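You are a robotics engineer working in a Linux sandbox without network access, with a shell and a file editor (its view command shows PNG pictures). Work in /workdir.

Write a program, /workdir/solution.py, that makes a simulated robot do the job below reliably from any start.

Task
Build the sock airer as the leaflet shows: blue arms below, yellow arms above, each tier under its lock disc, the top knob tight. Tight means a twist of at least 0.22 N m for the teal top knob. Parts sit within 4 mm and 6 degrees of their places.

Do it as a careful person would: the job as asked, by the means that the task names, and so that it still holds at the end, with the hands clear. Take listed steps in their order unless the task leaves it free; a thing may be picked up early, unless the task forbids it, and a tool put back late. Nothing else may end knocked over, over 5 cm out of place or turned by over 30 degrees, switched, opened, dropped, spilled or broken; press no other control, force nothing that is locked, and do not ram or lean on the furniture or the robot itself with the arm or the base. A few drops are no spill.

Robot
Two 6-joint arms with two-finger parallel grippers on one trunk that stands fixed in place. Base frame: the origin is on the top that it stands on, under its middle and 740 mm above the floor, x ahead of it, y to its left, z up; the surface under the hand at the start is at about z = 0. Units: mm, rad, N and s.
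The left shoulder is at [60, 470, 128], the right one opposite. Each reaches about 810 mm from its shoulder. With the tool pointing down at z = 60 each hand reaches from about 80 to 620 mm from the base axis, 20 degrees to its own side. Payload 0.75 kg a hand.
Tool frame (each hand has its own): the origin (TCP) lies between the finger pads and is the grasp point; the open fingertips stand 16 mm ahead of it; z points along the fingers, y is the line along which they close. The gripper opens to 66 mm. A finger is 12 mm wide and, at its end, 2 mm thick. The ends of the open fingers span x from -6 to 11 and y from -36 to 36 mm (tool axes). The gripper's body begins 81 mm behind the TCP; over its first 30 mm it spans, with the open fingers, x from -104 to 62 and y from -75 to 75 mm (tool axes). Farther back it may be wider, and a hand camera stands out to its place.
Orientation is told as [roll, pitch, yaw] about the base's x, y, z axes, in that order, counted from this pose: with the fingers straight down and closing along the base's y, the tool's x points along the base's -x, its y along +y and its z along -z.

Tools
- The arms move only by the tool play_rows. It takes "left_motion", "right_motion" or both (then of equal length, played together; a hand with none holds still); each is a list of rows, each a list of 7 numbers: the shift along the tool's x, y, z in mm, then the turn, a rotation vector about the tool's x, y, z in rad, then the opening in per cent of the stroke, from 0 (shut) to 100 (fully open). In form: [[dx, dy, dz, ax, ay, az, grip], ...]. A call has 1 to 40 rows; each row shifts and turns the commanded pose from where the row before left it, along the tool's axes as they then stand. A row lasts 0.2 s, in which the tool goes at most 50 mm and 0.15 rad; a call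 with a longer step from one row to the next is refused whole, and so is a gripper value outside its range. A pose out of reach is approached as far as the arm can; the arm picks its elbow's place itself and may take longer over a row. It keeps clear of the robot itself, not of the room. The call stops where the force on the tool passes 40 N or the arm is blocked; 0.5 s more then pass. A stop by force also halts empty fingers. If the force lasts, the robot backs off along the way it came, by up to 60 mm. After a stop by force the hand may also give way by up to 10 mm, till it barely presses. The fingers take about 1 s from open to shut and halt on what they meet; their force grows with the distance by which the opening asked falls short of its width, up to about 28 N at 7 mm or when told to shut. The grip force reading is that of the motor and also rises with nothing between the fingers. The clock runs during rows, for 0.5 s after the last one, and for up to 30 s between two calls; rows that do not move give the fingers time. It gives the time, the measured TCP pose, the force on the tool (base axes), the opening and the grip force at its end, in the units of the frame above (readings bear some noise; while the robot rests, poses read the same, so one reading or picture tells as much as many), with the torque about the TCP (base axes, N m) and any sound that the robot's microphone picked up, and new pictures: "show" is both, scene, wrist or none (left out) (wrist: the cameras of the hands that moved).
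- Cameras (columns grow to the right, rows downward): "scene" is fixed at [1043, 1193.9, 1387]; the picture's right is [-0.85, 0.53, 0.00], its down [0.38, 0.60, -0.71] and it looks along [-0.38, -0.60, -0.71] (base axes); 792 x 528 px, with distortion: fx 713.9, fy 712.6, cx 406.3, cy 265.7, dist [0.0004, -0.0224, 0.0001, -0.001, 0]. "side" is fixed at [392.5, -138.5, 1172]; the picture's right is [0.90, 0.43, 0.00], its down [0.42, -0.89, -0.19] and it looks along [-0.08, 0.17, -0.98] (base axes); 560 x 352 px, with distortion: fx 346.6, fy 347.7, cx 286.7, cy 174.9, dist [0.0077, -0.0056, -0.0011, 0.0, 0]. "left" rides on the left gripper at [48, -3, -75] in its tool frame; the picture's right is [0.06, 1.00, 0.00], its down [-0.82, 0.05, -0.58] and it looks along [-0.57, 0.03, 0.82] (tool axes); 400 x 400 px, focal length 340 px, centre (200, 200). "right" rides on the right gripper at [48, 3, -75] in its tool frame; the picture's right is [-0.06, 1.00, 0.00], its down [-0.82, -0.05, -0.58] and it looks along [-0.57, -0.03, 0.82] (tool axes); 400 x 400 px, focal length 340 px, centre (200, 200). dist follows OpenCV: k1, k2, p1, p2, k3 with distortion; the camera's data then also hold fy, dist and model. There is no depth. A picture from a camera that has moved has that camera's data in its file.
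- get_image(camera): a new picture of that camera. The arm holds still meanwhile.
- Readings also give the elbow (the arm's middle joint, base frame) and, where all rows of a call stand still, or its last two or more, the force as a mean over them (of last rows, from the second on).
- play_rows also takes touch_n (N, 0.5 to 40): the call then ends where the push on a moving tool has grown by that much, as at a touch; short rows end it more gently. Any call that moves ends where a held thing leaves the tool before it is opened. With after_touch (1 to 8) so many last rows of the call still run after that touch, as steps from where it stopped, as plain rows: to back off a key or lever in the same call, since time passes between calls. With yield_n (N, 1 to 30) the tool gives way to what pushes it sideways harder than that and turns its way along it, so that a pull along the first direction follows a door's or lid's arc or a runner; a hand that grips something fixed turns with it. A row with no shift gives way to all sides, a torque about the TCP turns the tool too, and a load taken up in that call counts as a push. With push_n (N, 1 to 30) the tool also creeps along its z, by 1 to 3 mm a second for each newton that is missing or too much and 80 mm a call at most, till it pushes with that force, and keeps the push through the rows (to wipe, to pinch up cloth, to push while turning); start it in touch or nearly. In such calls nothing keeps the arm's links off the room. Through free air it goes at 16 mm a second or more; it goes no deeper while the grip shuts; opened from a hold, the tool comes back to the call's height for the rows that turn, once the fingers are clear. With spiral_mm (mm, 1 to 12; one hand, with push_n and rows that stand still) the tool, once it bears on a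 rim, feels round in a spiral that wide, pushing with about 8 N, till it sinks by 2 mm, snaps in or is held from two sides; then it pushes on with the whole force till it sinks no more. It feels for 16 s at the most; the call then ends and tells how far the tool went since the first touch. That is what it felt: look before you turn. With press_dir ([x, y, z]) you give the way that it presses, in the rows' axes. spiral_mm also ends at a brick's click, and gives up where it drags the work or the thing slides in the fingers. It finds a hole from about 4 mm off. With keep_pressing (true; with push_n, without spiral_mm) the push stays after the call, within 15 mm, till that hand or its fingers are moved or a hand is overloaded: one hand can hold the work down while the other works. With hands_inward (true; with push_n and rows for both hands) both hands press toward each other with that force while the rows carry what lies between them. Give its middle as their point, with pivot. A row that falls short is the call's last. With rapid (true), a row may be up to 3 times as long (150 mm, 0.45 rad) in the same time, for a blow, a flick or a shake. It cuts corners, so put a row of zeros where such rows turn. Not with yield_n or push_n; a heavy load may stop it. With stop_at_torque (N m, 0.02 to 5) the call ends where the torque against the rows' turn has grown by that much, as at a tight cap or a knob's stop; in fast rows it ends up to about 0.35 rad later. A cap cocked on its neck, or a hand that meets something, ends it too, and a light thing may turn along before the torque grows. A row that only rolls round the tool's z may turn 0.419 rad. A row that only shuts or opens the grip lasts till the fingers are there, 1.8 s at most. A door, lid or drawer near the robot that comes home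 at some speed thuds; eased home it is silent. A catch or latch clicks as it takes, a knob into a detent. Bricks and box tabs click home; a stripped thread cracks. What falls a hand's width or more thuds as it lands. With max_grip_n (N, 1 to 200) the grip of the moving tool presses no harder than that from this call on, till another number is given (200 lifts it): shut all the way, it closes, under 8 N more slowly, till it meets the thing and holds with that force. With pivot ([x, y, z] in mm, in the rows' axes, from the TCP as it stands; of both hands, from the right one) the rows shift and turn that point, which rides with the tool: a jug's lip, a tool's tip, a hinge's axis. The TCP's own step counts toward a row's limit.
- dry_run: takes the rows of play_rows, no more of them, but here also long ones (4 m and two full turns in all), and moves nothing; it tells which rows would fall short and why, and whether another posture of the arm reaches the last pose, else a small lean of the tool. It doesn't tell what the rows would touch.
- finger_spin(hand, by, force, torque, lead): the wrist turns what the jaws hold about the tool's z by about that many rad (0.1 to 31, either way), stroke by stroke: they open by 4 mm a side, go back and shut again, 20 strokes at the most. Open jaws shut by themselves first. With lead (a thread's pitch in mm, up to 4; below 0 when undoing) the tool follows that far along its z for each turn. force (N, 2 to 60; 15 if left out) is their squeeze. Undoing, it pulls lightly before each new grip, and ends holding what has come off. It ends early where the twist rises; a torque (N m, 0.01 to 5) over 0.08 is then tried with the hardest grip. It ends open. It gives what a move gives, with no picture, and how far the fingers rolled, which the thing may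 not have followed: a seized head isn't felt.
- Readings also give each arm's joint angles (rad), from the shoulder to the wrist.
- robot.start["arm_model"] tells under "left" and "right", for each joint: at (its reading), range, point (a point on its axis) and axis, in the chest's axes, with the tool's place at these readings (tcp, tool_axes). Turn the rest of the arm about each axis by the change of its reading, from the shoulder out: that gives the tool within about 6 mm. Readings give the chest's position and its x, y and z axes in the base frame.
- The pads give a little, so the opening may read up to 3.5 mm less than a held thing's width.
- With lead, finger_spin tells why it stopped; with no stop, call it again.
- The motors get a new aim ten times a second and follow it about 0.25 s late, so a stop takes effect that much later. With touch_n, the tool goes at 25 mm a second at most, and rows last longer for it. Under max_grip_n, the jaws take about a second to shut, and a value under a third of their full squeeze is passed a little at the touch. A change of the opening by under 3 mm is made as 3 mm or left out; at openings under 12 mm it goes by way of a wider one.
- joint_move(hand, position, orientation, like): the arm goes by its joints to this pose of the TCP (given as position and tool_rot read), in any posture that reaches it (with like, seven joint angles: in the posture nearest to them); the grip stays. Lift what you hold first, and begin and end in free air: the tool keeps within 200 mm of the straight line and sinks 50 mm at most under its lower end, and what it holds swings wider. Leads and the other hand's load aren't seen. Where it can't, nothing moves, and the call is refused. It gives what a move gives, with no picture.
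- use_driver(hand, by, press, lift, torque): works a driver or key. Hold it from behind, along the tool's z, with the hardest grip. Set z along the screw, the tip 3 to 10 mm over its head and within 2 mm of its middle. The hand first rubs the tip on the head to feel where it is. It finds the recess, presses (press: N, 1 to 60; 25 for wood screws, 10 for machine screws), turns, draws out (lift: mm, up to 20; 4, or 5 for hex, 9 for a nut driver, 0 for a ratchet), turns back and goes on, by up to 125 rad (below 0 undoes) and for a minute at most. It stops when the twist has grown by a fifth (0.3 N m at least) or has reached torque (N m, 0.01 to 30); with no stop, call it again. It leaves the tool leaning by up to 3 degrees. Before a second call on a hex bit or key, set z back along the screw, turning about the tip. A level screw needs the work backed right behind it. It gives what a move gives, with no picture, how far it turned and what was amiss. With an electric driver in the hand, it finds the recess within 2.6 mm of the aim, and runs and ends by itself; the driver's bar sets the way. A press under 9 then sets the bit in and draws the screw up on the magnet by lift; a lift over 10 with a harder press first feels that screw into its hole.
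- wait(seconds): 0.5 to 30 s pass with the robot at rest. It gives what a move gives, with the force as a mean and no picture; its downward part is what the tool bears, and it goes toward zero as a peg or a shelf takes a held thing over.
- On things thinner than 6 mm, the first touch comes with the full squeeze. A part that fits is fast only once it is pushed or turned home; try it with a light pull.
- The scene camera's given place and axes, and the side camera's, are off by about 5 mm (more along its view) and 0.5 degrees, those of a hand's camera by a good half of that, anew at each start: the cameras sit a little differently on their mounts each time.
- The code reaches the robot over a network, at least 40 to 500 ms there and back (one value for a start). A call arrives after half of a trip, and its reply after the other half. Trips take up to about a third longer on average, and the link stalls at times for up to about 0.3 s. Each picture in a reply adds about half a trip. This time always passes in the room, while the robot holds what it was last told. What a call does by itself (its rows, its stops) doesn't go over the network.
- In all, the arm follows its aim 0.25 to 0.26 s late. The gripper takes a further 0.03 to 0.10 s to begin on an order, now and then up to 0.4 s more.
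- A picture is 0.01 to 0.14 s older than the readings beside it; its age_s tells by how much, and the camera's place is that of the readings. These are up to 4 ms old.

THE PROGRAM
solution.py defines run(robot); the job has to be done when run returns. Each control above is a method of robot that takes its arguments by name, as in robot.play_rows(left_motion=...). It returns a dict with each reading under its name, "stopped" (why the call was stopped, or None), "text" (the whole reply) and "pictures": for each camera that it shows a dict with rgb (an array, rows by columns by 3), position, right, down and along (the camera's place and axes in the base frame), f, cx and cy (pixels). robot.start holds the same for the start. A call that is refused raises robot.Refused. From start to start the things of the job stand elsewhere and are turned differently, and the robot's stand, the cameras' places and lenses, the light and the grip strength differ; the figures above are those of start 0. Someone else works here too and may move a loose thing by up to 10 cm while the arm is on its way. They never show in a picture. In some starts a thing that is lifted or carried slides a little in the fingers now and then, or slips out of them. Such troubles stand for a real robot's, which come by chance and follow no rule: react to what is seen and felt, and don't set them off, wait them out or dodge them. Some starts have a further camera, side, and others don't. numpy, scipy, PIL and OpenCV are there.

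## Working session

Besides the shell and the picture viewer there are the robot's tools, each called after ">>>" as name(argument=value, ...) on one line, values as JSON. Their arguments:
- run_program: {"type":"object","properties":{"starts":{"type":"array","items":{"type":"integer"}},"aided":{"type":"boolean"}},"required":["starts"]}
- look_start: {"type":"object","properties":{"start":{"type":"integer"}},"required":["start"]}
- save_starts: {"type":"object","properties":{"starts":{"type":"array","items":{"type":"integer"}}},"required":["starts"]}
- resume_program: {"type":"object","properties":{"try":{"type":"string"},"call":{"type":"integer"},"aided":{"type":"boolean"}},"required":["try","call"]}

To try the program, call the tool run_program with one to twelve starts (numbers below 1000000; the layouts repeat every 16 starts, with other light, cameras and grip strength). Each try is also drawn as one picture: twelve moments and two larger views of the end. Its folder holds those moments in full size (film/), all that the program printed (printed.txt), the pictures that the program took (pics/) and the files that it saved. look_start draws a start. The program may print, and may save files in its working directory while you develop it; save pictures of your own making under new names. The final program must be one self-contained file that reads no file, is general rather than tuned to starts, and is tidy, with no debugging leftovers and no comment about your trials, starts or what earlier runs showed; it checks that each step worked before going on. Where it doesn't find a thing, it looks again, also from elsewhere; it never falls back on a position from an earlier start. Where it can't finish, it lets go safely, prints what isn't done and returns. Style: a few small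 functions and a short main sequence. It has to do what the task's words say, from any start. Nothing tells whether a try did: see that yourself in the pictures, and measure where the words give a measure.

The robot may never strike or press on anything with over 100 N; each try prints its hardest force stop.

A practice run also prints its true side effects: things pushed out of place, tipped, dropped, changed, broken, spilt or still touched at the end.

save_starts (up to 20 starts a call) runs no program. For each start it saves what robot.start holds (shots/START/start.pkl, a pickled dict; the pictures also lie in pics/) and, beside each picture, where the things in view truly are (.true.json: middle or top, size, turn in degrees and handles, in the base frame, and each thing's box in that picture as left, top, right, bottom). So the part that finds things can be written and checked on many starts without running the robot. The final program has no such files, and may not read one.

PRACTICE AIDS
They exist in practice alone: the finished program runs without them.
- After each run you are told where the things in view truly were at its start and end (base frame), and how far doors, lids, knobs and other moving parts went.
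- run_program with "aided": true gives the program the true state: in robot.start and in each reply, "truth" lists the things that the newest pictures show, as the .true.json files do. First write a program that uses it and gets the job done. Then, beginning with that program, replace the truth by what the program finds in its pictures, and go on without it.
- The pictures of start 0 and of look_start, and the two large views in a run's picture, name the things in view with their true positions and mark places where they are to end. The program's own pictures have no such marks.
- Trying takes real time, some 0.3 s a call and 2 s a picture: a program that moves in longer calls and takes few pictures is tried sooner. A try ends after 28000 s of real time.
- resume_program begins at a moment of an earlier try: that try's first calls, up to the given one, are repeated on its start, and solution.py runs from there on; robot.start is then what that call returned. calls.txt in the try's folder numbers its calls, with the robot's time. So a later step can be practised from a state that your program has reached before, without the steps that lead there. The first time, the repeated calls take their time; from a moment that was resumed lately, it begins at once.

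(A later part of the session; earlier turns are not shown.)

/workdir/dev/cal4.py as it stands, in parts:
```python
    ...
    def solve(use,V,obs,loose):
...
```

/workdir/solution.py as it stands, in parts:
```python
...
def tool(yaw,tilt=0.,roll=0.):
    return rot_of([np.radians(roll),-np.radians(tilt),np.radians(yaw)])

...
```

```bash
mkdir -p /workdir/src; cd /workdir/src; cat > p1_math.py <<'E'
"""Builds the sock airer: foot, dish, long pole, hub, blue arms, disc, short pole, hub, yellow arms, disc, knob.

Units are mm and rad. A pose is a 4 x 4 matrix in the base frame.
"""
import itertools

import cv2
import numpy as np
from scipy.spatial.transform import Rotation

DEG = np.pi / 180
SIXTH = np.pi / 3
X, Y, Z = np.eye(3)
norm, inv = np.linalg.norm, np.linalg.inv


class Trouble(Exception):
    """A step did not work."""


# ---------------------------------------------------------------- geometry

def skew(v):
    return np.array([[0, -v[2], v[1]], [v[2], 0, -v[0]], [-v[1], v[0], 0]])


def unit(v):
    return v / (norm(v, axis=-1, keepdims=True) + 1e-12)


def wrap(angle, period=2 * np.pi):
    return (angle + period / 2) % period - period / 2


def pose(place=(0, 0, 0), turn=(0, 0, 0)):
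    """The pose at a place, turned by a rotation vector or matrix."""
    T, turn = np.eye(4), np.asarray(turn, float)
    T[:3, :3] = turn if turn.ndim == 2 else cv2.Rodrigues(turn)[0]
    T[:3, 3] = place
    return T


def turn_of(T):
    return Rotation.from_matrix(T[:3, :3]).as_rotvec()


def yaw_of(T):
    return np.arctan2(T[1, 0] - T[0, 1], T[0, 0] + T[1, 1])


def moved(T, shift=(0, 0, 0), turn=(0, 0, 0)):
    """T, turned about its own origin and shifted, both in base axes."""
    return pose(T[:3, 3] + shift, pose(turn=turn)[:3, :3] @ T[:3, :3])


def between(A, B, share):
    return moved(A, share * (B[:3, 3] - A[:3, 3]), share * turn_of(B @ inv(A)))


def gap(A, B):
    """Distance and angle between two poses."""
    return norm(A[:3, 3] - B[:3, 3]), norm(turn_of(B @ inv(A)))


def apply(T, points):
    return np.asarray(points) @ T[:3, :3].T + T[:3, 3]


def lever(offset):
    """Carries a small shift and turn over to a point at this offset."""
    return np.block([[np.eye(3), -skew(offset)], [np.zeros((3, 3)), np.eye(3)]])


def both(T):
    """Turns a small shift and turn from the axes of T into base axes."""
    return np.kron(np.eye(2), T[:3, :3])


def axes_pose(place, x, y, z):
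    return pose(place, Rotation.from_matrix(np.array([x, y, z], float).T).as_matrix())


def spin(axis, angles):
    """Rotation matrices about the y (1) or z (2) axis for an array of angles."""
    R = np.zeros(np.shape(angles) + (3, 3))
    i, j = (axis + 1) % 3, (axis + 2) % 3
    R[..., axis, axis] = 1
    R[..., i, i] = R[..., j, j] = np.cos(angles)
    R[..., j, i] = np.sin(angles)
    R[..., i, j] = -np.sin(angles)
    return R

E
cat > p2_shapes.py <<'E'

# ---------------------------------------------------------------- shapes of the parts

def line(a, b, step=2.5):
    """Points along an edge, each with the edge's direction."""
    a, b = np.array(a, float), np.array(b, float)
    count = max(2, int(norm(b - a) / step))
    share = np.arange(1, count + 1)[:, None] / (count + 1)
    return np.c_[a + share * (b - a), np.tile(unit(b - a), (count, 1))]


def loop(corners, step=2.5):
    return np.vstack([line(corners[i - 1], corners[i], step) for i in range(len(corners))])


def ring(radius, z, count=48):
    a = np.arange(count) * 2 * np.pi / count
    return np.c_[radius * np.cos(a), radius * np.sin(a), np.full(count, z), -np.sin(a), np.cos(a), 0 * a]


def hexagon(flats, z):
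    a = (np.arange(6) + 0.5) * SIXTH
    return np.c_[np.cos(a) * flats / 3 ** 0.5, np.sin(a) * flats / 3 ** 0.5, np.full(6, z)]


def hex_bar(flats, z0, z1):
    return np.vstack([line(a, b, 3) for a, b in zip(hexagon(flats, z0), hexagon(flats, z1))])


def drum(radius, z0, z1, sides=24):
    """A convex solid as its faces: outward normal and distance."""
    a = np.arange(sides) * 2 * np.pi / sides
    reach = radius if sides == 6 else radius * np.cos(np.pi / sides)
    return np.vstack([np.c_[np.cos(a), np.sin(a), 0 * a, np.full(sides, reach)], [0, 0, 1, z1], [0, 0, -1, -z0]])


def box(low, high):
    return np.vstack([np.c_[np.eye(3), high], np.c_[-np.eye(3), -np.array(low, float)]])


def hidden(points, eye, solids):
    """Which points have a solid between them and the eye."""
    covered = np.zeros(len(points), bool)
    for faces in solids:
        room = faces[:, 3] - 0.15 - points @ faces[:, :3].T
        rate = (eye - points) @ faces[:, :3].T + 1e-9
        share = room / rate
        covered |= np.where(rate < 0, share, 0).max(1).clip(0) < np.where(rate > 0, share, 1).min(1).clip(None, 1)
    return covered


class Shape:
    """Sharp edges, convex solids and upright round walls (radius, bottom, top) of a part."""

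    def __init__(self, edges, solids=(), walls=()):
        self.edges, self.solids, self.walls = edges, list(solids), walls

    def outline(self, eye):
        """The edges, with the walls' outlines as seen from the eye."""
        edges = list(self.edges)
        for (radius, z0, z1), side in itertools.product(self.walls, (1, -1)):
            a = np.arctan2(eye[1], eye[0]) + side * np.arccos(min(1, radius / norm(eye[:2])))
            edges.append(line([radius * np.cos(a), radius * np.sin(a), z0], [radius * np.cos(a), radius * np.sin(a), z1], 3))
        return edges


SLOT = np.array([[12.9, -4.05, 24], [24.8, -4.05, 24], [24.8, 4.05, 24], [12.9, 4.05, 24]])
HUB = Shape([ring(28.7, 24), loop(hexagon(14.2, 24))] + [loop(SLOT @ spin(2, k * SIXTH).T) for k in range(6)],
            [drum(28.7, 0, 24)], [(28.7, 0, 24)])
FOOT = Shape([ring(90, 18, 120), ring(88, 20, 120), ring(14.2, 32, 24), loop(hexagon(10.8, 61.5))],
             [drum(90, 0, 18, 48), drum(88, 0, 20, 48), drum(14.5, 20, 31), drum(6.5, 30, 60, 6)], [(15, 20, 31), (90, 0, 18)])
DISC = Shape([ring(28.5, 10), ring(9.3, 10, 24)], [drum(29, 0, 9.5)], [(29, 0, 10)])

E
cat > p3_world.py <<'E'

# ---------------------------------------------------------------- what is known of the world

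class Belief:
    """One Gaussian over the errors of the arms and cameras and the poses of all things."""

    def __init__(self):
        self.mean, self.cov, self.things = np.zeros(0), np.zeros((0, 0)), []

    def add(self, spread):
        start = len(self.mean)
        self.mean, self.cov = np.pad(self.mean, (0, len(spread))), np.pad(self.cov, (0, len(spread)))
        index = np.arange(start, len(self.mean))
        self.forget(index, spread)
        return index

    def forget(self, index, spread):
        self.mean[index] = self.cov[index] = self.cov[:, index] = 0
        self.cov[index, index] = np.square(spread)

    def blur(self, index, spread, keep=1.0):
        self.mean[index] *= keep
        self.cov[index] *= keep
        self.cov[:, index] *= keep
        self.cov[index, index] += np.square(spread)


def spread(mm, degrees):
    return np.r_[np.broadcast_to(mm, 3), np.broadcast_to(degrees, 3) * DEG]


class Thing:
    """A rigid thing that stands in the room or rides on a parent (a hand or another thing)."""

    def __init__(self, belief, name, shape, local, doubt, parent=None):
        self.belief, self.name, self.shape, self.parent, self.base = belief, name, shape, parent, local
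        self.index = belief.add(doubt)
        if shape:
            belief.things.append(self)

    def local(self):
        error = self.belief.mean[self.index]
        return self.base @ pose(error[:3], error[3:])

    def pose(self):
        return self.parent.pose() @ self.local() if self.parent else self.local()

    def place(self):
        return self.pose()[:3, 3]

    def slope(self):
        """How the belief's entries shift and turn this thing."""
        T, J = self.pose(), np.zeros((6, len(self.belief.mean)))
        if self.parent:
            J = lever(T[:3, 3] - self.parent.pose()[:3, 3]) @ self.parent.slope()
        J[:, self.index] += both(T)
        return J

    def put(self, local, doubt, parent=None):
        self.base, self.parent = local, parent
        self.belief.forget(self.index, doubt)

    def loosen(self, doubt):
        self.belief.blur(self.index, doubt)


class View:
    """One picture, and the fitting of the things' edges to it."""

    def __init__(self, picture, camera, mask=None):
        self.camera, self.belief, self.rgb = camera, camera.belief, picture['rgb']
        self.image = cv2.GaussianBlur(self.rgb.astype(np.float32), (0, 0), 0.7)
        self.focal = np.array([picture['f'], picture.get('fy', picture['f'])])
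        self.centre, self.lens = np.array([picture['cx'], picture['cy']]) - 0.5, picture.get('dist')
        self.mask = np.zeros(self.rgb.shape[:2], bool) if mask is None else mask

    def project(self, points, eye):
        local = (points - eye[:3, 3]) @ eye[:3, :3]
        flat = (local[..., :2] / np.maximum(local[..., 2:], 1)).clip(-1.5, 1.5)
        if self.lens is not None:
            k1, k2, p1, p2, k3 = self.lens
            a, b, r = flat[..., :1], flat[..., 1:], (flat ** 2).sum(-1, keepdims=True)
            flat = flat * (1 + k1 * r + k2 * r ** 2 + k3 * r ** 3) + np.concatenate(
                [2 * p1 * a * b + p2 * (r + 2 * a * a), p1 * (r + 2 * b * b) + 2 * p2 * a * b], -1)
        return flat * self.focal + self.centre

    def inside(self, pixels):
        ok = ((pixels > 2) & (pixels < np.array(self.mask.shape[::-1]) - 3)).all(-1)
        ok[ok] = ~self.mask[pixels[ok][:, 1].astype(int), pixels[ok][:, 0].astype(int)]
        return ok

    def sample(self, pixels, image=None):
        pixels = pixels.astype(np.float32)
        return cv2.remap(self.image if image is None else image, pixels[..., 0], pixels[..., 1], cv2.INTER_LINEAR,
                         borderMode=cv2.BORDER_REPLICATE)

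    def outline(self, thing, T=None):
        """The thing's visible edge points: in its own frame, as pixels, and their normals in the picture."""
        eye, T = self.camera.pose(), thing.pose() if T is None else T
        edges = np.vstack(thing.shape.outline(apply(inv(T), eye[:3, 3])))
        points = apply(T, edges[:, :3])
        ok = self.inside(self.project(points, eye))
        for other in self.belief.things:
            back = inv(T if other is thing else other.pose())
            ok[ok] = ~hidden(apply(back, points[ok]), apply(back, eye[:3, 3]), other.shape.solids)
        pixels = self.project(points[ok], eye)
        along = unit(self.project(points[ok] + 0.1 * edges[ok, 3:] @ T[:3, :3].T, eye) - pixels)
        return edges[ok, :3], pixels, np.c_[along[:, 1], -along[:, 0]]

    def edges(self, pixels, normals, reach):
        """How far along its normal each point lies from an edge in the picture, and how clear that edge is."""
        steps = np.arange(-reach - 1, reach + 1.01, 0.5)
        across = pixels[:, None] + steps[:, None] * normals[:, None]
        profile = sum(self.sample(across + side * normals[:, None, ::-1] * [-1, 1]) for side in (-1, 0, 1)) / 3
        slope, steps = norm(profile[:, 2:] - profile[:, :-2], axis=2), steps[2:-2]
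        before, middle, after = slope[:, :-2], slope[:, 1:-1], slope[:, 2:]
        score = ((middle >= before) & (middle > after)) * np.sqrt(middle) * np.exp(-0.5 * (steps / reach) ** 2)
        best = np.arange(len(pixels)), score.argmax(1)
        bend = np.minimum(before[best] - 2 * middle[best] + after[best], -1e-6)
        offset = steps[best[1]] + 0.25 * np.clip((before[best] - after[best]) / bend, -1, 1)
        return offset, np.clip((middle[best] - 3) / 8, 0, 1) * (score[best] > 0)

    def match(self, thing):
        """The share of the thing's visible edge points that lie on edges of the picture, and their number."""
        _, pixels, normals = self.outline(thing)
        if len(pixels) < 8:
            return 0.0, len(pixels)
        offset, clear = self.edges(pixels, normals, 2)
        return np.mean((abs(offset) < 0.9) * clear), len(pixels)

    def evidence(self, thing, local, targets, normals, clear, width):
        """Normal equations that pull a thing's edge points onto their targets."""
        eye, T = self.camera.pose(), thing.pose()
        points = apply(T, local)
        pixels = self.project(points, eye)
        miss = ((targets - pixels) * normals).sum(1)
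        rate = np.stack([((self.project(points + 0.01 * axis, eye) - pixels) * normals).sum(1) * 100 for axis in (X, Y, Z)], 1)
        rate = np.c_[rate, np.cross(points - T[:3, 3], rate)]
        weight = clear / (1 + (miss / width) ** 2) ** 2 / 0.7 ** 2
        firm, pull = rate.T @ (rate * weight[:, None]), rate.T @ (weight * miss)
        soften = inv(np.eye(6) + firm * spread(0.15, 0.15) ** 2)
        J = thing.slope() - lever(T[:3, 3] - eye[:3, 3]) @ self.camera.slope()
        return J.T @ soften @ firm @ J, J.T @ soften @ pull

    def fit(self, things, prior, reaches, first=()):
        """Moves the belief's mean to where the things fit the picture; returns the information gained."""
        belief, firm = self.belief, np.zeros_like(self.belief.cov)
        for reach in reaches:
            pairs, first = list(first), ()
            for thing in things if not pairs else ():
                local, pixels, normals = self.outline(thing)
                if len(local) >= 8:
                    offset, clear = self.edges(pixels, normals, reach)
                    pairs.append((thing, local, pixels + offset[:, None] * normals, normals, clear, 0.35 * reach))
            for _ in range(2 if pairs else 0):
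                firm, pull = (sum(part) for part in zip(*[self.evidence(*pair) for pair in pairs]))
                pull = pull + firm @ (belief.mean - prior)
                belief.mean = prior + belief.cov @ np.linalg.solve(np.eye(len(prior)) + firm @ belief.cov, pull)
        return firm

    def doubt(self, thing):
        """How unsure the thing's place in the picture is (pixels), and its turn about its own axis (rad)."""
        eye, T = self.camera.pose(), thing.pose()
        J = thing.slope() - lever(T[:3, 3] - eye[:3, 3]) @ self.camera.slope()
        cov = J @ self.belief.cov @ J.T
        middle = T[:3, :3] @ np.vstack(thing.shape.edges)[:, :3].mean(0)
        across = eye[:3, :2].T @ lever(middle)[:3]
        far = norm(T[:3, 3] + middle - eye[:3, 3])
        return np.sqrt(np.linalg.eigvalsh(across @ cov @ across.T)[-1]) * self.focal[0] / far, np.sqrt(T[:3, 2] @ cov[3:, 3:] @ T[:3, 2])

    def guesses(self, thing, count=3):
        """The best places for the thing within its doubt, each as edge points with their targets."""
        pixels_off, turn_off = self.doubt(thing)
        span, turn_span = min(3 * pixels_off, 60), min(2.5 * turn_off, SIXTH / 2)
        step = max(1.5, span / 20)
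        blurred = cv2.GaussianBlur(self.image, (0, 0), 0.6 * step)
        slopes = [cv2.Sobel(blurred, -1, *d) * (step / 12) * ~self.mask[..., None] for d in ((1, 0), (0, 1))]
        grid = np.arange(-(span // step), span // step + 1) * step
        shifts, found = np.stack(np.meshgrid(grid, grid), -1).reshape(-1, 2), []
        for angle in np.arange(-(turn_span // (5 * DEG)), turn_span // (5 * DEG) + 1) * 5 * DEG:
            local, pixels, normals = (a[::1 + len(a) // 200] for a in self.outline(thing, thing.pose() @ pose(turn=angle * Z)))
            if len(local) < 8:
                continue
            gx, gy = (self.sample(pixels + shifts[:, None], slope) for slope in slopes)
            on, off = gx * normals[:, :1] + gy * normals[:, 1:], gx * normals[:, 1:] - gy * normals[:, :1]
            score = (norm(on, axis=2).clip(0, 8) - norm(off, axis=2).clip(0, 8)).mean(1)
            score *= np.exp(-0.02 * (norm(shifts, axis=1) / pixels_off) ** 2)
            found += [(score[i], np.r_[shifts[i] / step, angle / (4 * DEG)], local, pixels + shifts[i], normals) for i in np.argsort(-score)[:12]]
        kept = []
        for guess in sorted(found, key=lambda g: -g[0]):
            if len(kept) < count and all(norm(guess[1] - other[1]) > 2.5 for other in kept):
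                kept.append(guess)
        return [(thing, local, targets, normals, np.ones(len(local)), 1e3) for _, _, local, targets, normals in kept]

    def see(self, things, least=0.45):
        """Updates the belief with each of the things that the picture shows; returns those."""
        belief, seen = self.belief, []
        for thing in things:
            prior, tries = belief.mean.copy(), []
            for guess in [()] + [[g] for g in self.guesses(thing)]:
                belief.mean = prior.copy()
                firm = self.fit([thing], prior, (3, 4, 3, 2, 2), guess)
                change = belief.mean - prior
                surprise = change @ np.linalg.solve(belief.cov + 1e-12 * np.eye(len(prior)), change)
                share, count = self.match(thing)
                tries.append((share - 0.003 * surprise, count, belief.mean, firm))
            score, count, mean, firm = max(tries, key=lambda t: t[0] * min(1, t[1] / 30))
            belief.mean = prior
            thing.score = score, count
            if score >= least and count >= 20:
                cov = np.linalg.solve(np.eye(len(prior)) + belief.cov @ firm, belief.cov)
                belief.mean, belief.cov = mean, (cov + cov.T) / 2
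                seen.append(thing)
        return seen

E
cat > p4_hand.py <<'E'

# ---------------------------------------------------------------- the arms

DOWN = np.diag([-1.0, 1.0, -1.0])
SLACK = spread(0.9, 0.2)
ARM_DOUBT = np.r_[np.array([1.5, 0.6, 0.6, 2, 2, 3.5]) * DEG, spread(4, 0.4), 1.5, 1.5, 1.5, 0.3 * DEG, SLACK]


class Linkage:
    """The arm's joints: waist, shoulder, elbow, forearm roll, wrist pitch, wrist roll."""

    def __init__(self, start, side):
        model = start['arm_model'][side]
        point = np.array(model['point'])
        self.shoulder = point[1] + start['chest position']
        self.upper, self.fore, self.tool = norm(point[3] - point[1]), norm(point[5] - point[3]), norm(model['tcp'] - point[5])
        outward = np.cross(model['axis'][1], Z)
        self.crook = np.arctan2((point[3] - point[1]) @ outward, (point[3] - point[1]) @ Z) - model['at'][1]
        self.low, self.high = np.array(model['range'])[[0, 1, 3, 4, 5, 6]].T

    def chain(self, q):
        """Elbow, wrist, the tool's pose and the six joint axes, for one or many postures."""
        q = np.asarray(q, float)
        waist = spin(2, q[..., 0])
        fore = waist @ spin(1, q[..., 1] + q[..., 2])
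        rolled = fore @ spin(2, q[..., 3])
        R = rolled @ spin(1, q[..., 4]) @ spin(2, q[..., 5])
        elbow = self.shoulder + self.upper * (waist @ spin(1, q[..., 1] + self.crook))[..., 2]
        wrist = elbow + self.fore * fore[..., 2]
        T = np.zeros(q.shape[:-1] + (4, 4))
        T[..., :3, :3], T[..., :3, 3], T[..., 3, 3] = R, wrist + self.tool * R[..., 2], 1
        return elbow, wrist, T, np.stack([waist[..., 2], waist[..., 1], waist[..., 1], fore[..., 2], rolled[..., 1], R[..., 2]], -1)

    def forward(self, q):
        return self.chain(q)[2]

    def jacobian(self, q):
        elbow, wrist, T, axes = self.chain(q)
        return np.vstack([np.cross(axes.T, T[:3, 3] - [self.shoulder, self.shoulder, elbow, wrist, wrist, wrist]).T, axes])

    def inverse(self, T):
        """The elbow-up posture for one or many poses; the arm is stretched out where it falls short."""
        to = T[..., :3, 3] - self.tool * T[..., :3, 2] - self.shoulder
        far = norm(to, axis=-1)
        bend = np.arccos(np.clip((far ** 2 - self.upper ** 2 - self.fore ** 2) / (2 * self.upper * self.fore), -1, 1))
        lean = np.arctan2(norm(to[..., :2], axis=-1), to[..., 2]) - np.arctan2(self.fore * np.sin(bend), self.upper + self.fore * np.cos(bend))
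        waist = np.arctan2(to[..., 1], to[..., 0])
        W = spin(1, -lean - bend) @ spin(2, -waist) @ T[..., :3, :3]
        return np.stack([waist, lean - self.crook, bend + self.crook, np.arctan2(W[..., 1, 2], W[..., 0, 2]),
                         np.arccos(W[..., 2, 2].clip(-1, 1)), np.arctan2(W[..., 2, 1], -W[..., 2, 0])], -1)

    def margin(self, q):
        """How far (rad) postures stay from the joints' ends and from a straight elbow or wrist."""
        low = np.maximum(self.low, [-9, -9, self.crook + 0.2, -9, 0.15, -9])
        return np.minimum(q - low, self.high - q).min(-1)


class Hand:
    """One arm with its gripper and camera. Poses are true ones: the arm's own errors are learnt and allowed for."""

    def __init__(self, robot, belief, side):
        self.robot, self.belief, self.side = robot, belief, side
        self.links, self.index = Linkage(robot.start, side), belief.add(ARM_DOUBT)
        self.motors, self.held = None, None
        self.read(robot.start)
        self.aim, self.opening = self.links.forward(self.motors), self.width
        self.stick = np.zeros((2, 6))
        picture = robot.start['pictures'][side]
        mount = inv(self.aim) @ axes_pose(picture['position'], picture['right'], picture['down'], picture['along'])
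        self.camera = Thing(belief, side, None, mount, spread(3.5, 0.35), self)

    def read(self, reply):
        T = pose(reply[self.side + '_position'], Rotation.from_euler('xyz', reply[self.side + '_tool_rot']).as_matrix() @ DOWN)
        motors = self.links.inverse(T)
        if self.motors is not None:
            keep = np.exp(-norm((motors - self.motors) * [3, 3, 3, 1.5, 1.5, 0.7]))
            self.belief.blur(self.index[-6:], SLACK * np.sqrt(1 - keep ** 2), keep)
        self.motors, self.width, self.reply = motors, reply[self.side + '_grip_width'], reply
        self.force, self.torque = np.array(reply[self.side + '_force']), np.array(reply[self.side + '_ft_torque'])

    def flex(self, q):
        """How the errors of the mount and the links, and the slack, shift and turn the tool."""
        elbow, wrist, T, axes = self.links.chain(q)
        out = T[:3, 3] - self.links.shoulder
        lengths = np.pad(np.c_[unit(elbow - self.links.shoulder), unit(wrist - elbow), axes[:, 1]], ((0, 3), (0, 0)))
        sag = lever(out)[:, 3:] @ axes[:, 1] * (norm((wrist - self.links.shoulder)[:2]) - 400) / 200
        return np.c_[lever(out), lengths, sag, np.eye(6)]

    def pose(self):
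        errors = self.belief.mean[self.index]
        if getattr(self, 'known', (None,))[0] != (errors.tobytes(), self.motors.tobytes()):
            q = self.motors + errors[:6]
            flex = self.flex(q) @ errors[6:]
            self.known = (errors.tobytes(), self.motors.tobytes()), moved(self.links.forward(q), flex[:3], flex[3:])
        return self.known[1].copy()

    def slope(self):
        q, J = self.motors + self.belief.mean[self.index[:6]], np.zeros((6, len(self.belief.mean)))
        J[:, self.index] = np.c_[self.links.jacobian(q), self.flex(q)]
        return J

    def motors_for(self, T):
        errors = self.belief.mean[self.index]
        flex = self.flex(self.links.inverse(T)) @ errors[6:]
        return self.links.inverse(moved(T, -flex[:3], -flex[3:])) - errors[:6]

    def lag(self, q):
        """How far each joint stays off its aim when it has last moved up (row 0) or down (row 1)."""
        out = norm((self.links.chain(q)[1] - self.links.shoulder)[:2])
        return np.array([[-4.5, 4, -1, -5, -4, -6], [4.5, 8 + 0.05 * out, 16, 5, 4, 6]]) / 1000 + self.stick

    def rows(self, aims):
        """Rows that take the commanded pose through these aims."""
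        rows = []
        for aim in aims:
            start = self.aim
            far, angle = gap(start, aim)
            count = int(max(far / 48, angle / 0.145)) + 1
            for k in range(count):
                last, self.aim = self.aim, between(start, aim, (k + 1) / count)
                step = inv(last) @ self.aim
                rows.append([float(v) for v in (*step[:3, 3], *turn_of(step), np.clip(self.opening / 0.66, 0, 100))])
        return rows

    def play(self, aims, **options):
        """Plays the aims; returns why the robot stopped, if it did."""
        rows = self.rows(aims)
        for k in range(0, len(rows), 40):
            self.read(self.robot.play_rows(**{self.side + '_motion': rows[k:k + 40]}, **options))
            if self.reply['stopped'] or 'out of reach' in self.reply['text']:
                self.aim = self.links.forward(self.motors)
                return self.reply['stopped'] or 'out of reach'
        return None

    def follow(self, path, free=True, **options):
        """Takes the tool through these poses, aiming each joint beyond its friction."""
        q, aims = self.motors, []
        for T in path:
            last, q = q, self.motors_for(T)
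            lag, way = self.lag(q), np.sign(q - last) * (abs(q - last) > 3e-4)
            aims.append(q - np.where(way > 0, lag[0], np.where(way < 0, lag[1], lag.mean(0))))
        stopped = self.play(self.links.forward(aims), **options)
        if free and not stopped:
            miss = np.clip(self.motors - q, -0.006, 0.006)
            self.stick = np.clip(self.stick + 0.5 * miss * np.array([way > 0, way < 0]), -0.02, 0.02)
        return stopped

    def glide(self, T, step=25, **options):
        """Goes straight to a pose."""
        start = self.pose()
        far, angle = gap(start, T)
        count = int(max(far / step, angle / 0.1)) + 1
        return self.follow([between(start, T, (k + 1) / count) for k in range(count)], **options)

    def reach(self, T, within=0.7, step=25):
        """Goes straight to a pose in free air and corrects until it is there."""
        for _ in range(6):
            stopped = self.glide(T, step)
            far, angle = gap(self.pose(), T)
            if stopped or far + 50 * angle < within:
                return stopped
        return None

    def jump(self, T):
        """A move by the joints in free air, after which the commanded pose is known again."""
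        aim = self.links.forward(self.motors_for(T))
        angles = Rotation.from_matrix(aim[:3, :3] @ DOWN).as_euler('xyz')
        self.read(self.robot.joint_move(hand=self.side, position=aim[:3, 3].tolist(), orientation=angles.tolist()))
        self.aim = aim

    def grip(self, opening, **options):
        self.opening = opening
        self.play([self.aim] * 2, **options)

    def look(self):
        picture = self.robot.get_image(camera=self.side)['pictures'][self.side]
        return View(picture, self.camera, finger_mask(picture['rgb']))


def finger_mask(rgb):
    smooth = cv2.GaussianBlur(rgb, (0, 0), 1).astype(int)
    dark = ((smooth.max(2) < 85) & (np.ptp(smooth, axis=2) < 16)).astype(np.uint8)
    _, labels = cv2.connectedComponents(cv2.morphologyEx(dark, cv2.MORPH_OPEN, np.ones((7, 7))))
    fingers = np.isin(labels, list({*labels[200:, 0], *labels[200:, -1], *labels[-1]} - {0}))
    return cv2.dilate(fingers.astype(np.uint8), np.ones((9, 9))) > 0

E
cat > ../dev/dbg.py <<'E'

# ---- development hooks
import pickle, os, time, zlib
np.set_printoptions(precision=2, suppress=True, linewidth=200)
DBG = {'n': 0, 'dir': '.', 'robot': None}
def note(*a):
    with open(os.path.join(DBG['dir'], 'notes.txt'), 'a') as f: print('[%d]' % (DBG['robot'].n if DBG['robot'] else 0), *a, file=f)
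class Recorder:
    def __init__(s, robot):
        s.r = robot; s.start = robot.start; s.Refused = robot.Refused; s.n = 0; s.truth = robot.start.get('truth'); DBG['robot'] = s
        s.dump(('start', {}, robot.start))
    def dump(s, item):
        if isinstance(s.r, Replay): return
        with open('rec.pkl', 'ab') as f: pickle.dump(item, f)
    def __getattr__(s, name):
        if name.startswith('__'): raise AttributeError(name)
        def call(**kw):
            try: r = getattr(s.r, name)(**kw)
            except s.Refused as e:
                s.dump((name, kw, 'REFUSED ' + str(e))); note('REFUSED', name, e); raise
            s.n += 1; s.dump((name, kw, r)); s.truth = r.get('truth', s.truth)
            extra = [l for l in r['text'].split('\n') if not l.startswith(('time_s', 'left_', 'right_', 'chest', 'taken', 'stops so far')) and 'joints allow' not in l]
            if extra: note('   >>', extra)
            return r
        return call
def records(path):
    out = []
    with open(path, 'rb') as f:
        while True:
            try: out.append(pickle.load(f))
            except EOFError: return out
class Replay:
    class Refused(Exception): pass
    def __init__(s, path): s.L = records(path); s.start = s.L[0][2]; s.i = 0
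    def __getattr__(s, name):
        if name.startswith('__'): raise AttributeError(name)
        def call(**kw):
            s.i += 1
            if s.i >= len(s.L) or s.L[s.i][0] != name: raise SystemExit('replay ends at %d: %s' % (s.i, name))
            r = s.L[s.i][2]
            if isinstance(r, str): raise s.Refused(r)
            return r
        return call
def overlay(v, things, k=2):
    im = cv2.resize(v.rgb[..., ::-1], None, fx=k, fy=k, interpolation=cv2.INTER_CUBIC)
    for b, c in things:
        for u in v.outline(b)[1]: cv2.circle(im, tuple(np.round(((u + 0.5) * k - 0.5) * 16).astype(int)), 13, c, -1, cv2.LINE_AA, 4)
    return im
_see = View.see
def see(v, things, *a, **k):
    things = list(things); before = [inv(v.camera.pose()) @ t.pose() for t in things]
    seen = _see(v, things, *a, **k)
    note('see', v.camera.name, *['%s%s(%.2f,%d,%.1fmm,%.1fd)' % ('' if t in seen else '!', t.name, *getattr(t, 'score', (0, 0)), gap(b, inv(v.camera.pose()) @ t.pose())[0], gap(b, inv(v.camera.pose()) @ t.pose())[1] / DEG) for t, b in zip(things, before) if getattr(t, 'score', (0, 0))[1] > 0])
    v.shown = getattr(v, 'shown', {}); v.shown.update({t: (0, 0, 255) if t in seen else (255, 0, 255) for t in things})
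    v.tag = getattr(v, 'tag', DBG['robot'].n if DBG['robot'] else 0)
    cv2.imwrite(os.path.join(DBG['dir'], 'v%04d_%s.jpg' % (v.tag, v.camera.name)), overlay(v, v.shown.items()), [1, 85])
    return seen
View.see = see
def show(h, tag='', T=None):
    P = h.pose(); e = ''
    if T is not None: e = 'err %s %s' % (P[:3, 3] - T[:3, 3], turn_of(P @ inv(T)) / DEG)
    note(tag, h.side, 't', h.reply['time_s'], P[:3, 3], e, 'F', h.force, 'T', h.torque, 'w', h.width)
def truth(name=None):
    return [t for t in DBG['robot'].truth or [] if name is None or name in t['name']]
def tshow(name):
    note('   truth', [(t['name'][:9], t['centre'], t['yaw'], t['tilt']) for t in truth(name)])
def down(yaw, tilt=0.):
    return pose(turn=yaw * Z)[:3, :3] @ pose(turn=-tilt * Y)[:3, :3] @ DOWN
E
cat > ../dev/ex5.py <<'E'
def setup(robot):
    robot=Recorder(robot); B=Belief(); H={s:Hand(robot,B,s) for s in ('left','right')}
    things={}
    for t in truth():
        sh={'airer foot':FOOT,'white hub':HUB,'grey lock disc':DISC}.get(t['name'])
        if sh: things.setdefault(t['name'].split()[-1],[]).append(Thing(B,t['name'].split()[-1],sh,pose(t['centre'][:2]+[0],t['yaw']*DEG*Z),spread([.3,.3,0],[0,0,.3])))
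    for h in H.values(): h.jump(moved(h.pose(),[0,0,20]))
    for h in H.values(): h.glide(park(h),40); show(h,'park',park(h))
    foot=things['foot'][0]
    for h in H.values():
        d=foot.place()-h.links.shoulder; az=np.arctan2(d[1],d[0])
        for yaw,tilt,dist in ((0,-10,280),(-70,-15,230),(70,-20,250),(0,-30,200),(130,0,230)):
            R=down(az+yaw*DEG*(1 if h.side=='left' else -1),tilt*DEG); C=pose(turn=R)@h.camera.local()
            T=pose(foot.place()+[50,0,20]-C[:3,2]*dist-C[:3,3],R)
            if h.links.margin(h.links.inverse(T))<0: continue
            jglide(h,T); show(h,'cal',T)
            v=h.look(); v.see(things['hub']+[foot]+things['disc'])
            note(B.mean[h.index[:6]]/DEG,B.mean[h.index[6:9]],B.mean[h.camera.index[:3]])
        jglide(h,park(h))
    return B,H,things
def park(h): return pose([330,h.links.shoulder[1],280],DOWN)
def jglide(h,T):
    a,b=h.links.inverse(h.pose()),h.links.inverse(T); n=int(max(abs(a-b)*[9,9,9,7,7,7]))+1
    return h.follow(h.links.forward([a+(b-a)*(k+1)/n for k in range(n)]))
def aim_cam(h,target,dist,az,el,roll=0):
    z=np.array([np.cos(az)*np.cos(el),np.sin(az)*np.cos(el),-np.sin(el)]); r=unit(np.cross(Z,z))
    return axes_pose(np.array(target)-dist*z,r,np.cross(z,r),z)@pose(turn=roll*Z)@inv(h.camera.local())
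def run(robot):
    B,H,things=setup(robot); L,R=H['left'],H['right']
    a=truth('blue arm')[1]; yaw=a['yaw']*DEG
    G=pose(np.array(a['centre'][:2]+[56.]),down(yaw))
    jglide(R,moved(G,[0,0,80])); R.grip(30); R.reach(moved(G,[0,0,30])); show(R,'above',moved(G,[0,0,30])); R.look()
    R.reach(G); show(R,'at',G); R.look(); R.grip(0); show(R,'gripped',G); R.look()
    R.glide(moved(G,[0,0,120]),15); show(R,'lifted'); R.look(); tshow('blue')
    S=pose([330,20,250],down(0))
    jglide(R,S); R.reach(S); show(R,'show',S); R.look(); tshow('blue')
    for tg,dist,az,el in (([330,20,225],210,-90,5),([285,20,225],140,-90,0),([375,20,225],140,-90,0),([330,20,270],150,-90,0)):
        T=aim_cam(L,tg,dist,az*DEG,el*DEG); note('margin',L.links.margin(L.links.inverse(T)))
        jglide(L,T); show(L,'obs',T); L.look()
    R.reach(pose([330,-30,250],down(-60*DEG))); L.look()
    R.reach(pose([330,-30,250],down(-90*DEG))); L.look(); tshow('blue')
    R.reach(pose([330,-30,250],down(-90*DEG,50*DEG))); L.look(); tshow('blue')
    pickle.dump((B.mean,B.cov),open('belief.pkl','wb'))
E
cat > ../dev/build.sh <<'E'
#!/bin/bash
# build.sh extra files...
cd /workdir; cat src/p*.py > solution.py
for f in "$@"; do cat dev/$f >> solution.py; done
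python3 -m py_compile solution.py
E
chmod +x ../dev/build.sh; ../dev/build.sh dbg.py ex5.py; cd ..; python3 - <<'E'
import pickle,numpy as np
import solution as S
d=pickle.load(open('shots/13/start.pkl','rb'))
for s in ('left','right'):
    k=S.Linkage(d,s); T=S.pose(d[s+'_position'],S.Rotation.from_euler('xyz',d[s+'_tool_rot']).as_matrix()@S.DOWN); q=k.inverse(T)
    print(k.upper,k.fore,k.tool,k.crook,np.round(q,3),d[s+'_joint angles'],S.gap(k.forward(q),T))
E
```

```text
305.8538212937677 299.9123038489751 199.72002904065482 0.19601055363080433 [-0.7   0.08  1.41  0.    1.67 -0.69] [0.696, 0.079, 0.0, 1.408, 0.0, 1.669, 0.693] (np.float64(8.987733679556355e-14), np.float64(1.0692419695069181e-16))
305.90132395921404 299.98098273057246 199.81774195501256 0.19599511718673557 [ 0.93  0.41  1.04 -0.    1.7   0.93] [0.934, 0.414, 0.0, 1.037, 0.0, 1.705, 0.929] (np.float64(7.652779469160725e-14), np.float64(1.9555458514324426e-17))
```

>>> run_program(starts=[13], aided=true)

```text
start 13: the program ran to its end; ended at 91 s after 66 calls; force stops 0; side effects: sa long2 is still touched; picture: runs/007_start13/film.png
truly, at the start (base frame, mm): airer foot middle [216.0, 84.0, 31.0], turned 89.0 degrees; teal drip dish middle [56.0, -196.0, 15.0], turned 94.0 degrees; long airer pole middle [3.0, 232.0, 111.0], turned 103.0 degrees; white hub middle [334.0, -153.0, 12.0], turned -94.0 degrees; long blue arm middle [445.0, -285.0, 33.0], turned 92.0 degrees; long blue arm middle [401.0, -287.0, 33.0], turned 92.0 degrees; long blue arm middle [357.0, -288.0, 33.0], turned 92.0 degrees; long blue arm middle [313.0, -290.0, 33.0], turned 92.0 degrees; long blue arm middle [269.0, -291.0, 33.0], turned 92.0 degrees; long blue arm middle [225.0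, -293.0, 33.0], turned 92.0 degrees; grey lock disc middle [229.0, -67.0, 5.0], turned 9.0 degrees; short airer pole middle [-13.0, 301.0, 88.0], turned 103.0 degrees; white hub middle [387.0, -13.0, 12.0], turned 58.0 degrees; short yellow arm middle [388.0, 234.0, 33.0], turned 86.0 degrees; short yellow arm middle [344.0, 237.0, 33.0], turned 86.0 degrees; short yellow arm middle [300.0, 240.0, 33.0], turned 86.0 degrees
truly, at the end (base frame, mm): airer foot middle [267.0, 59.0, 31.0], turned 89.0 degrees; teal drip dish middle [56.0, -196.0, 15.0], turned 94.0 degrees; long airer pole middle [3.0, 232.0, 111.0], turned 103.0 degrees; white hub middle [334.0, -153.0, 12.0], turned -94.0 degrees; long blue arm middle [445.0, -285.0, 33.0], turned 92.0 degrees; long blue arm middle [310.0, -64.0, 180.0], turned -89.0 degrees; long blue arm middle [357.0, -288.0, 33.0], turned 92.0 degrees; long blue arm middle [313.0, -290.0, 33.0], turned 92.0 degrees; long blue arm middle [269.0, -291.0, 33.0], turned 92.0 degrees; long blue arm middle [225.0, -293.0, 33.0], turned 92.0 degrees; grey lock disc middle [229.0, -67.0, 5.0], turned 9.0 degrees; short airer pole middle [-13.0, 301.0, 88.0], turned 103.0 degrees; white hub middle [387.0, -13.0, 12.0], turned 58.0 degrees; short yellow arm middle [388.0, 234.0, 33.0], turned 86.0 degrees; short yellow arm middle [344.0, 237.0, 33.0], turned 86.0 degrees; short yellow arm middle [300.0, 240.0, 33.0], turned 86.0 degrees
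```

```bash
cd /workdir; ls; ls runs runs/007_start13 runs/007_start13/pics; cat runs/007_start13/notes.txt | head -100; wc -l src/* dev/*
```

```text
__pycache__
dev
pics
runs
shots
solution.py
src
start0
tmp
runs:
002_start13
003_start13
004_start13
005_start12
005_start3
005_start8
006_start3
006_start8
007_start13

runs/007_start13:
belief.pkl
calls.txt
film
film.png
notes.txt
pics
printed.txt
rec.pkl
solution.py
v0006_left.jpg
v0008_left.jpg
v0010_left.jpg
v0012_left.jpg
v0014_left.jpg
v0017_right.jpg

runs/007_start13/pics:
000_left.json
000_left.png
000_right.json
000_right.png
000_scene.json
000_scene.png
000_side.json
000_side.png
007_left.json
007_left.png
010_left.json
010_left.png
013_left.json
013_left.png
015_left.json
015_left.png
018_left.json
018_left.png
022_right.json
022_right.png
029_right.json
029_right.png
037_right.json
037_right.png
040_right.json
040_right.png
042_right.json
042_right.png
052_right.json
052_right.png
055_left.json
055_left.png
057_left.json
057_left.png
059_left.json
059_left.png
061_left.json
061_left.png
069_left.json
069_left.png
077_left.json
077_left.png
080_left.json
080_left.png
[3] park left t 3.9 [328.6 469.1 280.4] err [-1.4 -0.8  0.4] [-0.   -0.23 -0.17] F [2.8 0.  2.4] T [ 0.01 -0.05 -0.01] w 66.0
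[4] park right t 6.5 [ 330.2 -469.8  281.3] err [0.2 0.3 1.3] [ 0.11 -0.29  0.11] F [ 1.1 -0.4 -1.5] T [-0.02 -0.09 -0.04] w 66.0
[5] cal left t 9.1 [228.6 160.3 189.9] err [-0.69 -0.1   0.15] [-0.06 -0.09 -0.42] F [-1.2  2.1 -1. ] T [ 0.09 -0.01  0.03] w 66.0
[6] see left hub(0.98,166,23.1mm,5.4d) hub(0.97,166,9.6mm,5.4d) foot(0.66,264,17.0mm,5.3d) disc(0.74,78,21.8mm,5.3d)
[6] [ 0.46 -0.27 -0.02 -2.64 -2.01 -3.31] [-1.6   1.78 -1.18] [-0.54 -2.02 -0.61]
[7] cal left t 12.7 [301.96 118.59 150.38] err [ 0.   -0.73  0.81] [ 0.08 -0.06  0.03] F [-1.   3.2 -0.5] T [0.1  0.07 0.05] w 66.0
[8] see left !hub(0.00,6,4.4mm,0.7d) foot(0.69,236,3.0mm,0.7d) disc(0.77,78,3.3mm,0.7d)
[8] [ 0.07 -0.18  0.18 -2.63 -2.68 -3.64] [-1.11  2.52  0.11] [ 0.51 -2.25 -1.71]
[9] cal left t 18.6 [226.24  77.68 171.9 ] err [ 2.38  1.11 -0.12] [ 0.17 -0.13  0.35] F [-1.7  3.5 -1.5] T [-0.07 -0.1   0.  ] w 66.0
[10] see left hub(0.94,166,1.9mm,0.3d) foot(0.58,213,1.1mm,0.3d) !disc(0.39,28,1.9mm,0.3d)
[10] [ 0.01 -0.07  0.3  -2.57 -2.9  -3.78] [-0.79  2.88  0.7 ] [ 0.33 -1.95 -2.37]
[11] cal left t 21.9 [259.72  93.14 125.99] err [ 0.77  0.42 -0.65] [-0.08 -0.04  0.25] F [-3.1  4.6 -0.9] T [-0.12 -0.01 -0.03] w 66.0
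[12] see left hub(0.96,27,1.2mm,0.3d) foot(0.61,205,0.9mm,0.3d) disc(0.51,41,0.9mm,0.3d)
[12] [ 0.17 -0.11  0.2  -2.57 -2.71 -3.68] [-1.66  2.17  0.78] [ 0.4  -2.26 -1.65]
[13] cal left t 26.4 [231.22   8.97 128.05] err [-1.08 -0.74 -3.75] [0.47 0.52 0.06] F [ 2.2 -4.6 -0.1] T [0.11 0.01 0.  ] w 66.0
[14] see left !hub(0.00,2,0.0mm,0.0d) !foot(0.02,219,0.0mm,0.0d)
[14] [ 0.17 -0.11  0.2  -2.57 -2.71 -3.68] [-1.66  2.17  0.78] [ 0.4  -2.26 -1.65]
[16] cal right t 35.0 [232.2   2.7 190.1] err [-3.64 -0.7  -1.05] [-0.21 -0.    0.56] F [-1.4 -6.4 -2.4] T [-0.01  0.02  0.  ] w 66.0
[17] see right hub(0.91,46,3.4mm,0.8d) !foot(0.04,246,4.3mm,0.7d) disc(0.96,32,4.7mm,0.7d)
[17] [-0.31  0.02  0.02  0.02  0.42 -0.83] [ 0.43 -0.04  0.16] [-0.33  0.01 -0.2 ]
[22] above right t 46.7 [ 401.11 -287.3    85.83] err [ 0.11 -0.3  -0.17] [-0.02 -0.19 -0.19] F [ 0.7  0.4 -1.3] T [-0.04  0.07  0.  ] w 30.0
[29] at right t 52.3 [ 401.19 -287.02   56.64] err [ 0.19 -0.02  0.64] [-0.2  -0.08 -0.02] F [ 2.6  1.5 -0.5] T [-0.05  0.05 -0.02] w 30.0
[31] gripped right t 53.9 [ 401.48 -288.11   56.34] err [ 0.48 -1.11  0.34] [-0.08 -0.08 -0.02] F [ 3.5  2.6 -1.1] T [ 0.    0.07 -0.01] w 8.8
[33] lifted right t 56.3 [ 400.97 -288.66  175.63]  F [ 0.3  1.1 -1.3] T [ 0.01 -0.13  0.  ] w 8.8
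[34]    truth [('long blue', [445.0, -285.0, 33.0], 92.0, 0), ('long blue', [401.0, -287.0, 153.0], 92.0, 1), ('long blue', [357.0, -288.0, 33.0], 92.0, 0), ('long blue', [313.0, -290.0, 33.0], 92.0, 0), ('long blue', [269.0, -291.0, 33.0], 92.0, 0), ('long blue', [225.0, -293.0, 33.0], 92.0, 0)]
[41] show right t 66.9 [313.78  -9.47 216.04] err [-16.22 -29.47 -33.96] [-1.43  0.84 -0.01] F [1.7 3.8 1. ] T [-0.07  0.07 -0.01] w 8.8
[42]    truth [('long blue', [445.0, -285.0, 33.0], 92.0, 0), ('long blue', [312.0, -10.0, 192.0], 0.0, 2), ('long blue', [357.0, -288.0, 33.0], 92.0, 0), ('long blue', [313.0, -290.0, 33.0], 92.0, 0), ('long blue', [269.0, -291.0, 33.0], 92.0, 0), ('long blue', [225.0, -293.0, 33.0], 92.0, 0)]
[42] margin 0.8218322432049693
[43] obs left t 71.7 [330.57 138.85 231.22] err [ 0.16  1.08 -2.03] [ 0.27 -0.17 -0.12] F [0. 0. 1.] T [ 0.1   0.03 -0.06] w 66.0
[44] margin 0.5797557946111822
[45] obs left t 73.0 [285.28  68.51 222.4 ] err [-0.12  0.46 -0.56] [ 0.15 -0.09  0.  ] F [-0.2  0.3  1.2] T [ 0.05  0.01 -0.07] w 66.0
[46] margin 0.743316855433981
[47] obs left t 74.5 [377.32  70.21 222.43] err [ 1.92  2.16 -0.52] [ 0.27 -0.42  0.12] F [-2.4  2.  -0.7] T [-0.07 -0.04  0.08] w 66.0
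[48] margin 0.7630513144439813
[49] obs left t 75.7 [330.05  77.66 266.83] err [-0.35 -0.39 -1.12] [ 0.14 -0.1  -0.56] F [ 3.1 -2.5 -0.4] T [-0.07 -0.01  0.09] w 66.0
[64]    truth [('long blue', [445.0, -285.0, 33.0], 92.0, 0), ('long blue', [327.0, -33.0, 211.0], -89.0, 3), ('long blue', [357.0, -288.0, 33.0], 92.0, 0), ('long blue', [313.0, -290.0, 33.0], 92.0, 0), ('long blue', [269.0, -291.0, 33.0], 92.0, 0), ('long blue', [225.0, -293.0, 33.0], 92.0, 0)]
[65]    >> ['right hand out of reach, approached as far as the arm can: row 3 (row 3: joint 5 at its end (1 is at the shoulder); short by 4.0 mm and 0.052 rad)']
[66]    truth [('long blue', [445.0, -285.0, 33.0], 92.0, 0), ('long blue', [310.0, -64.0, 181.0], -89.0, 19), ('long blue', [357.0, -288.0, 33.0], 92.0, 0), ('long blue', [313.0, -290.0, 33.0], 92.0, 0), ('long blue', [269.0, -291.0, 33.0], 92.0, 0), ('long blue', [225.0, -293.0, 33.0], 92.0, 0)]
   92 src/p1_math.py
   73 src/p2_shapes.py
  215 src/p3_world.py
  186 src/p4_hand.py
   16 dev/an4.py
   26 dev/an4b.py
    5 dev/build.sh
   18 dev/cal1.py
   37 dev/cal2.py
   39 dev/cal3.py
   66 dev/cal4.py
   10 dev/crop.py
   68 dev/dbg.py
   35 dev/ex1.py
   22 dev/ex2.py
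   25 dev/ex3.py
   16 dev/ex4.py
   43 dev/ex5.py
   61 dev/exlib.py
   35 dev/kin.py
   10 dev/mont.py
   19 dev/plot.py
  145 dev/vis0.py
 1262 total
```

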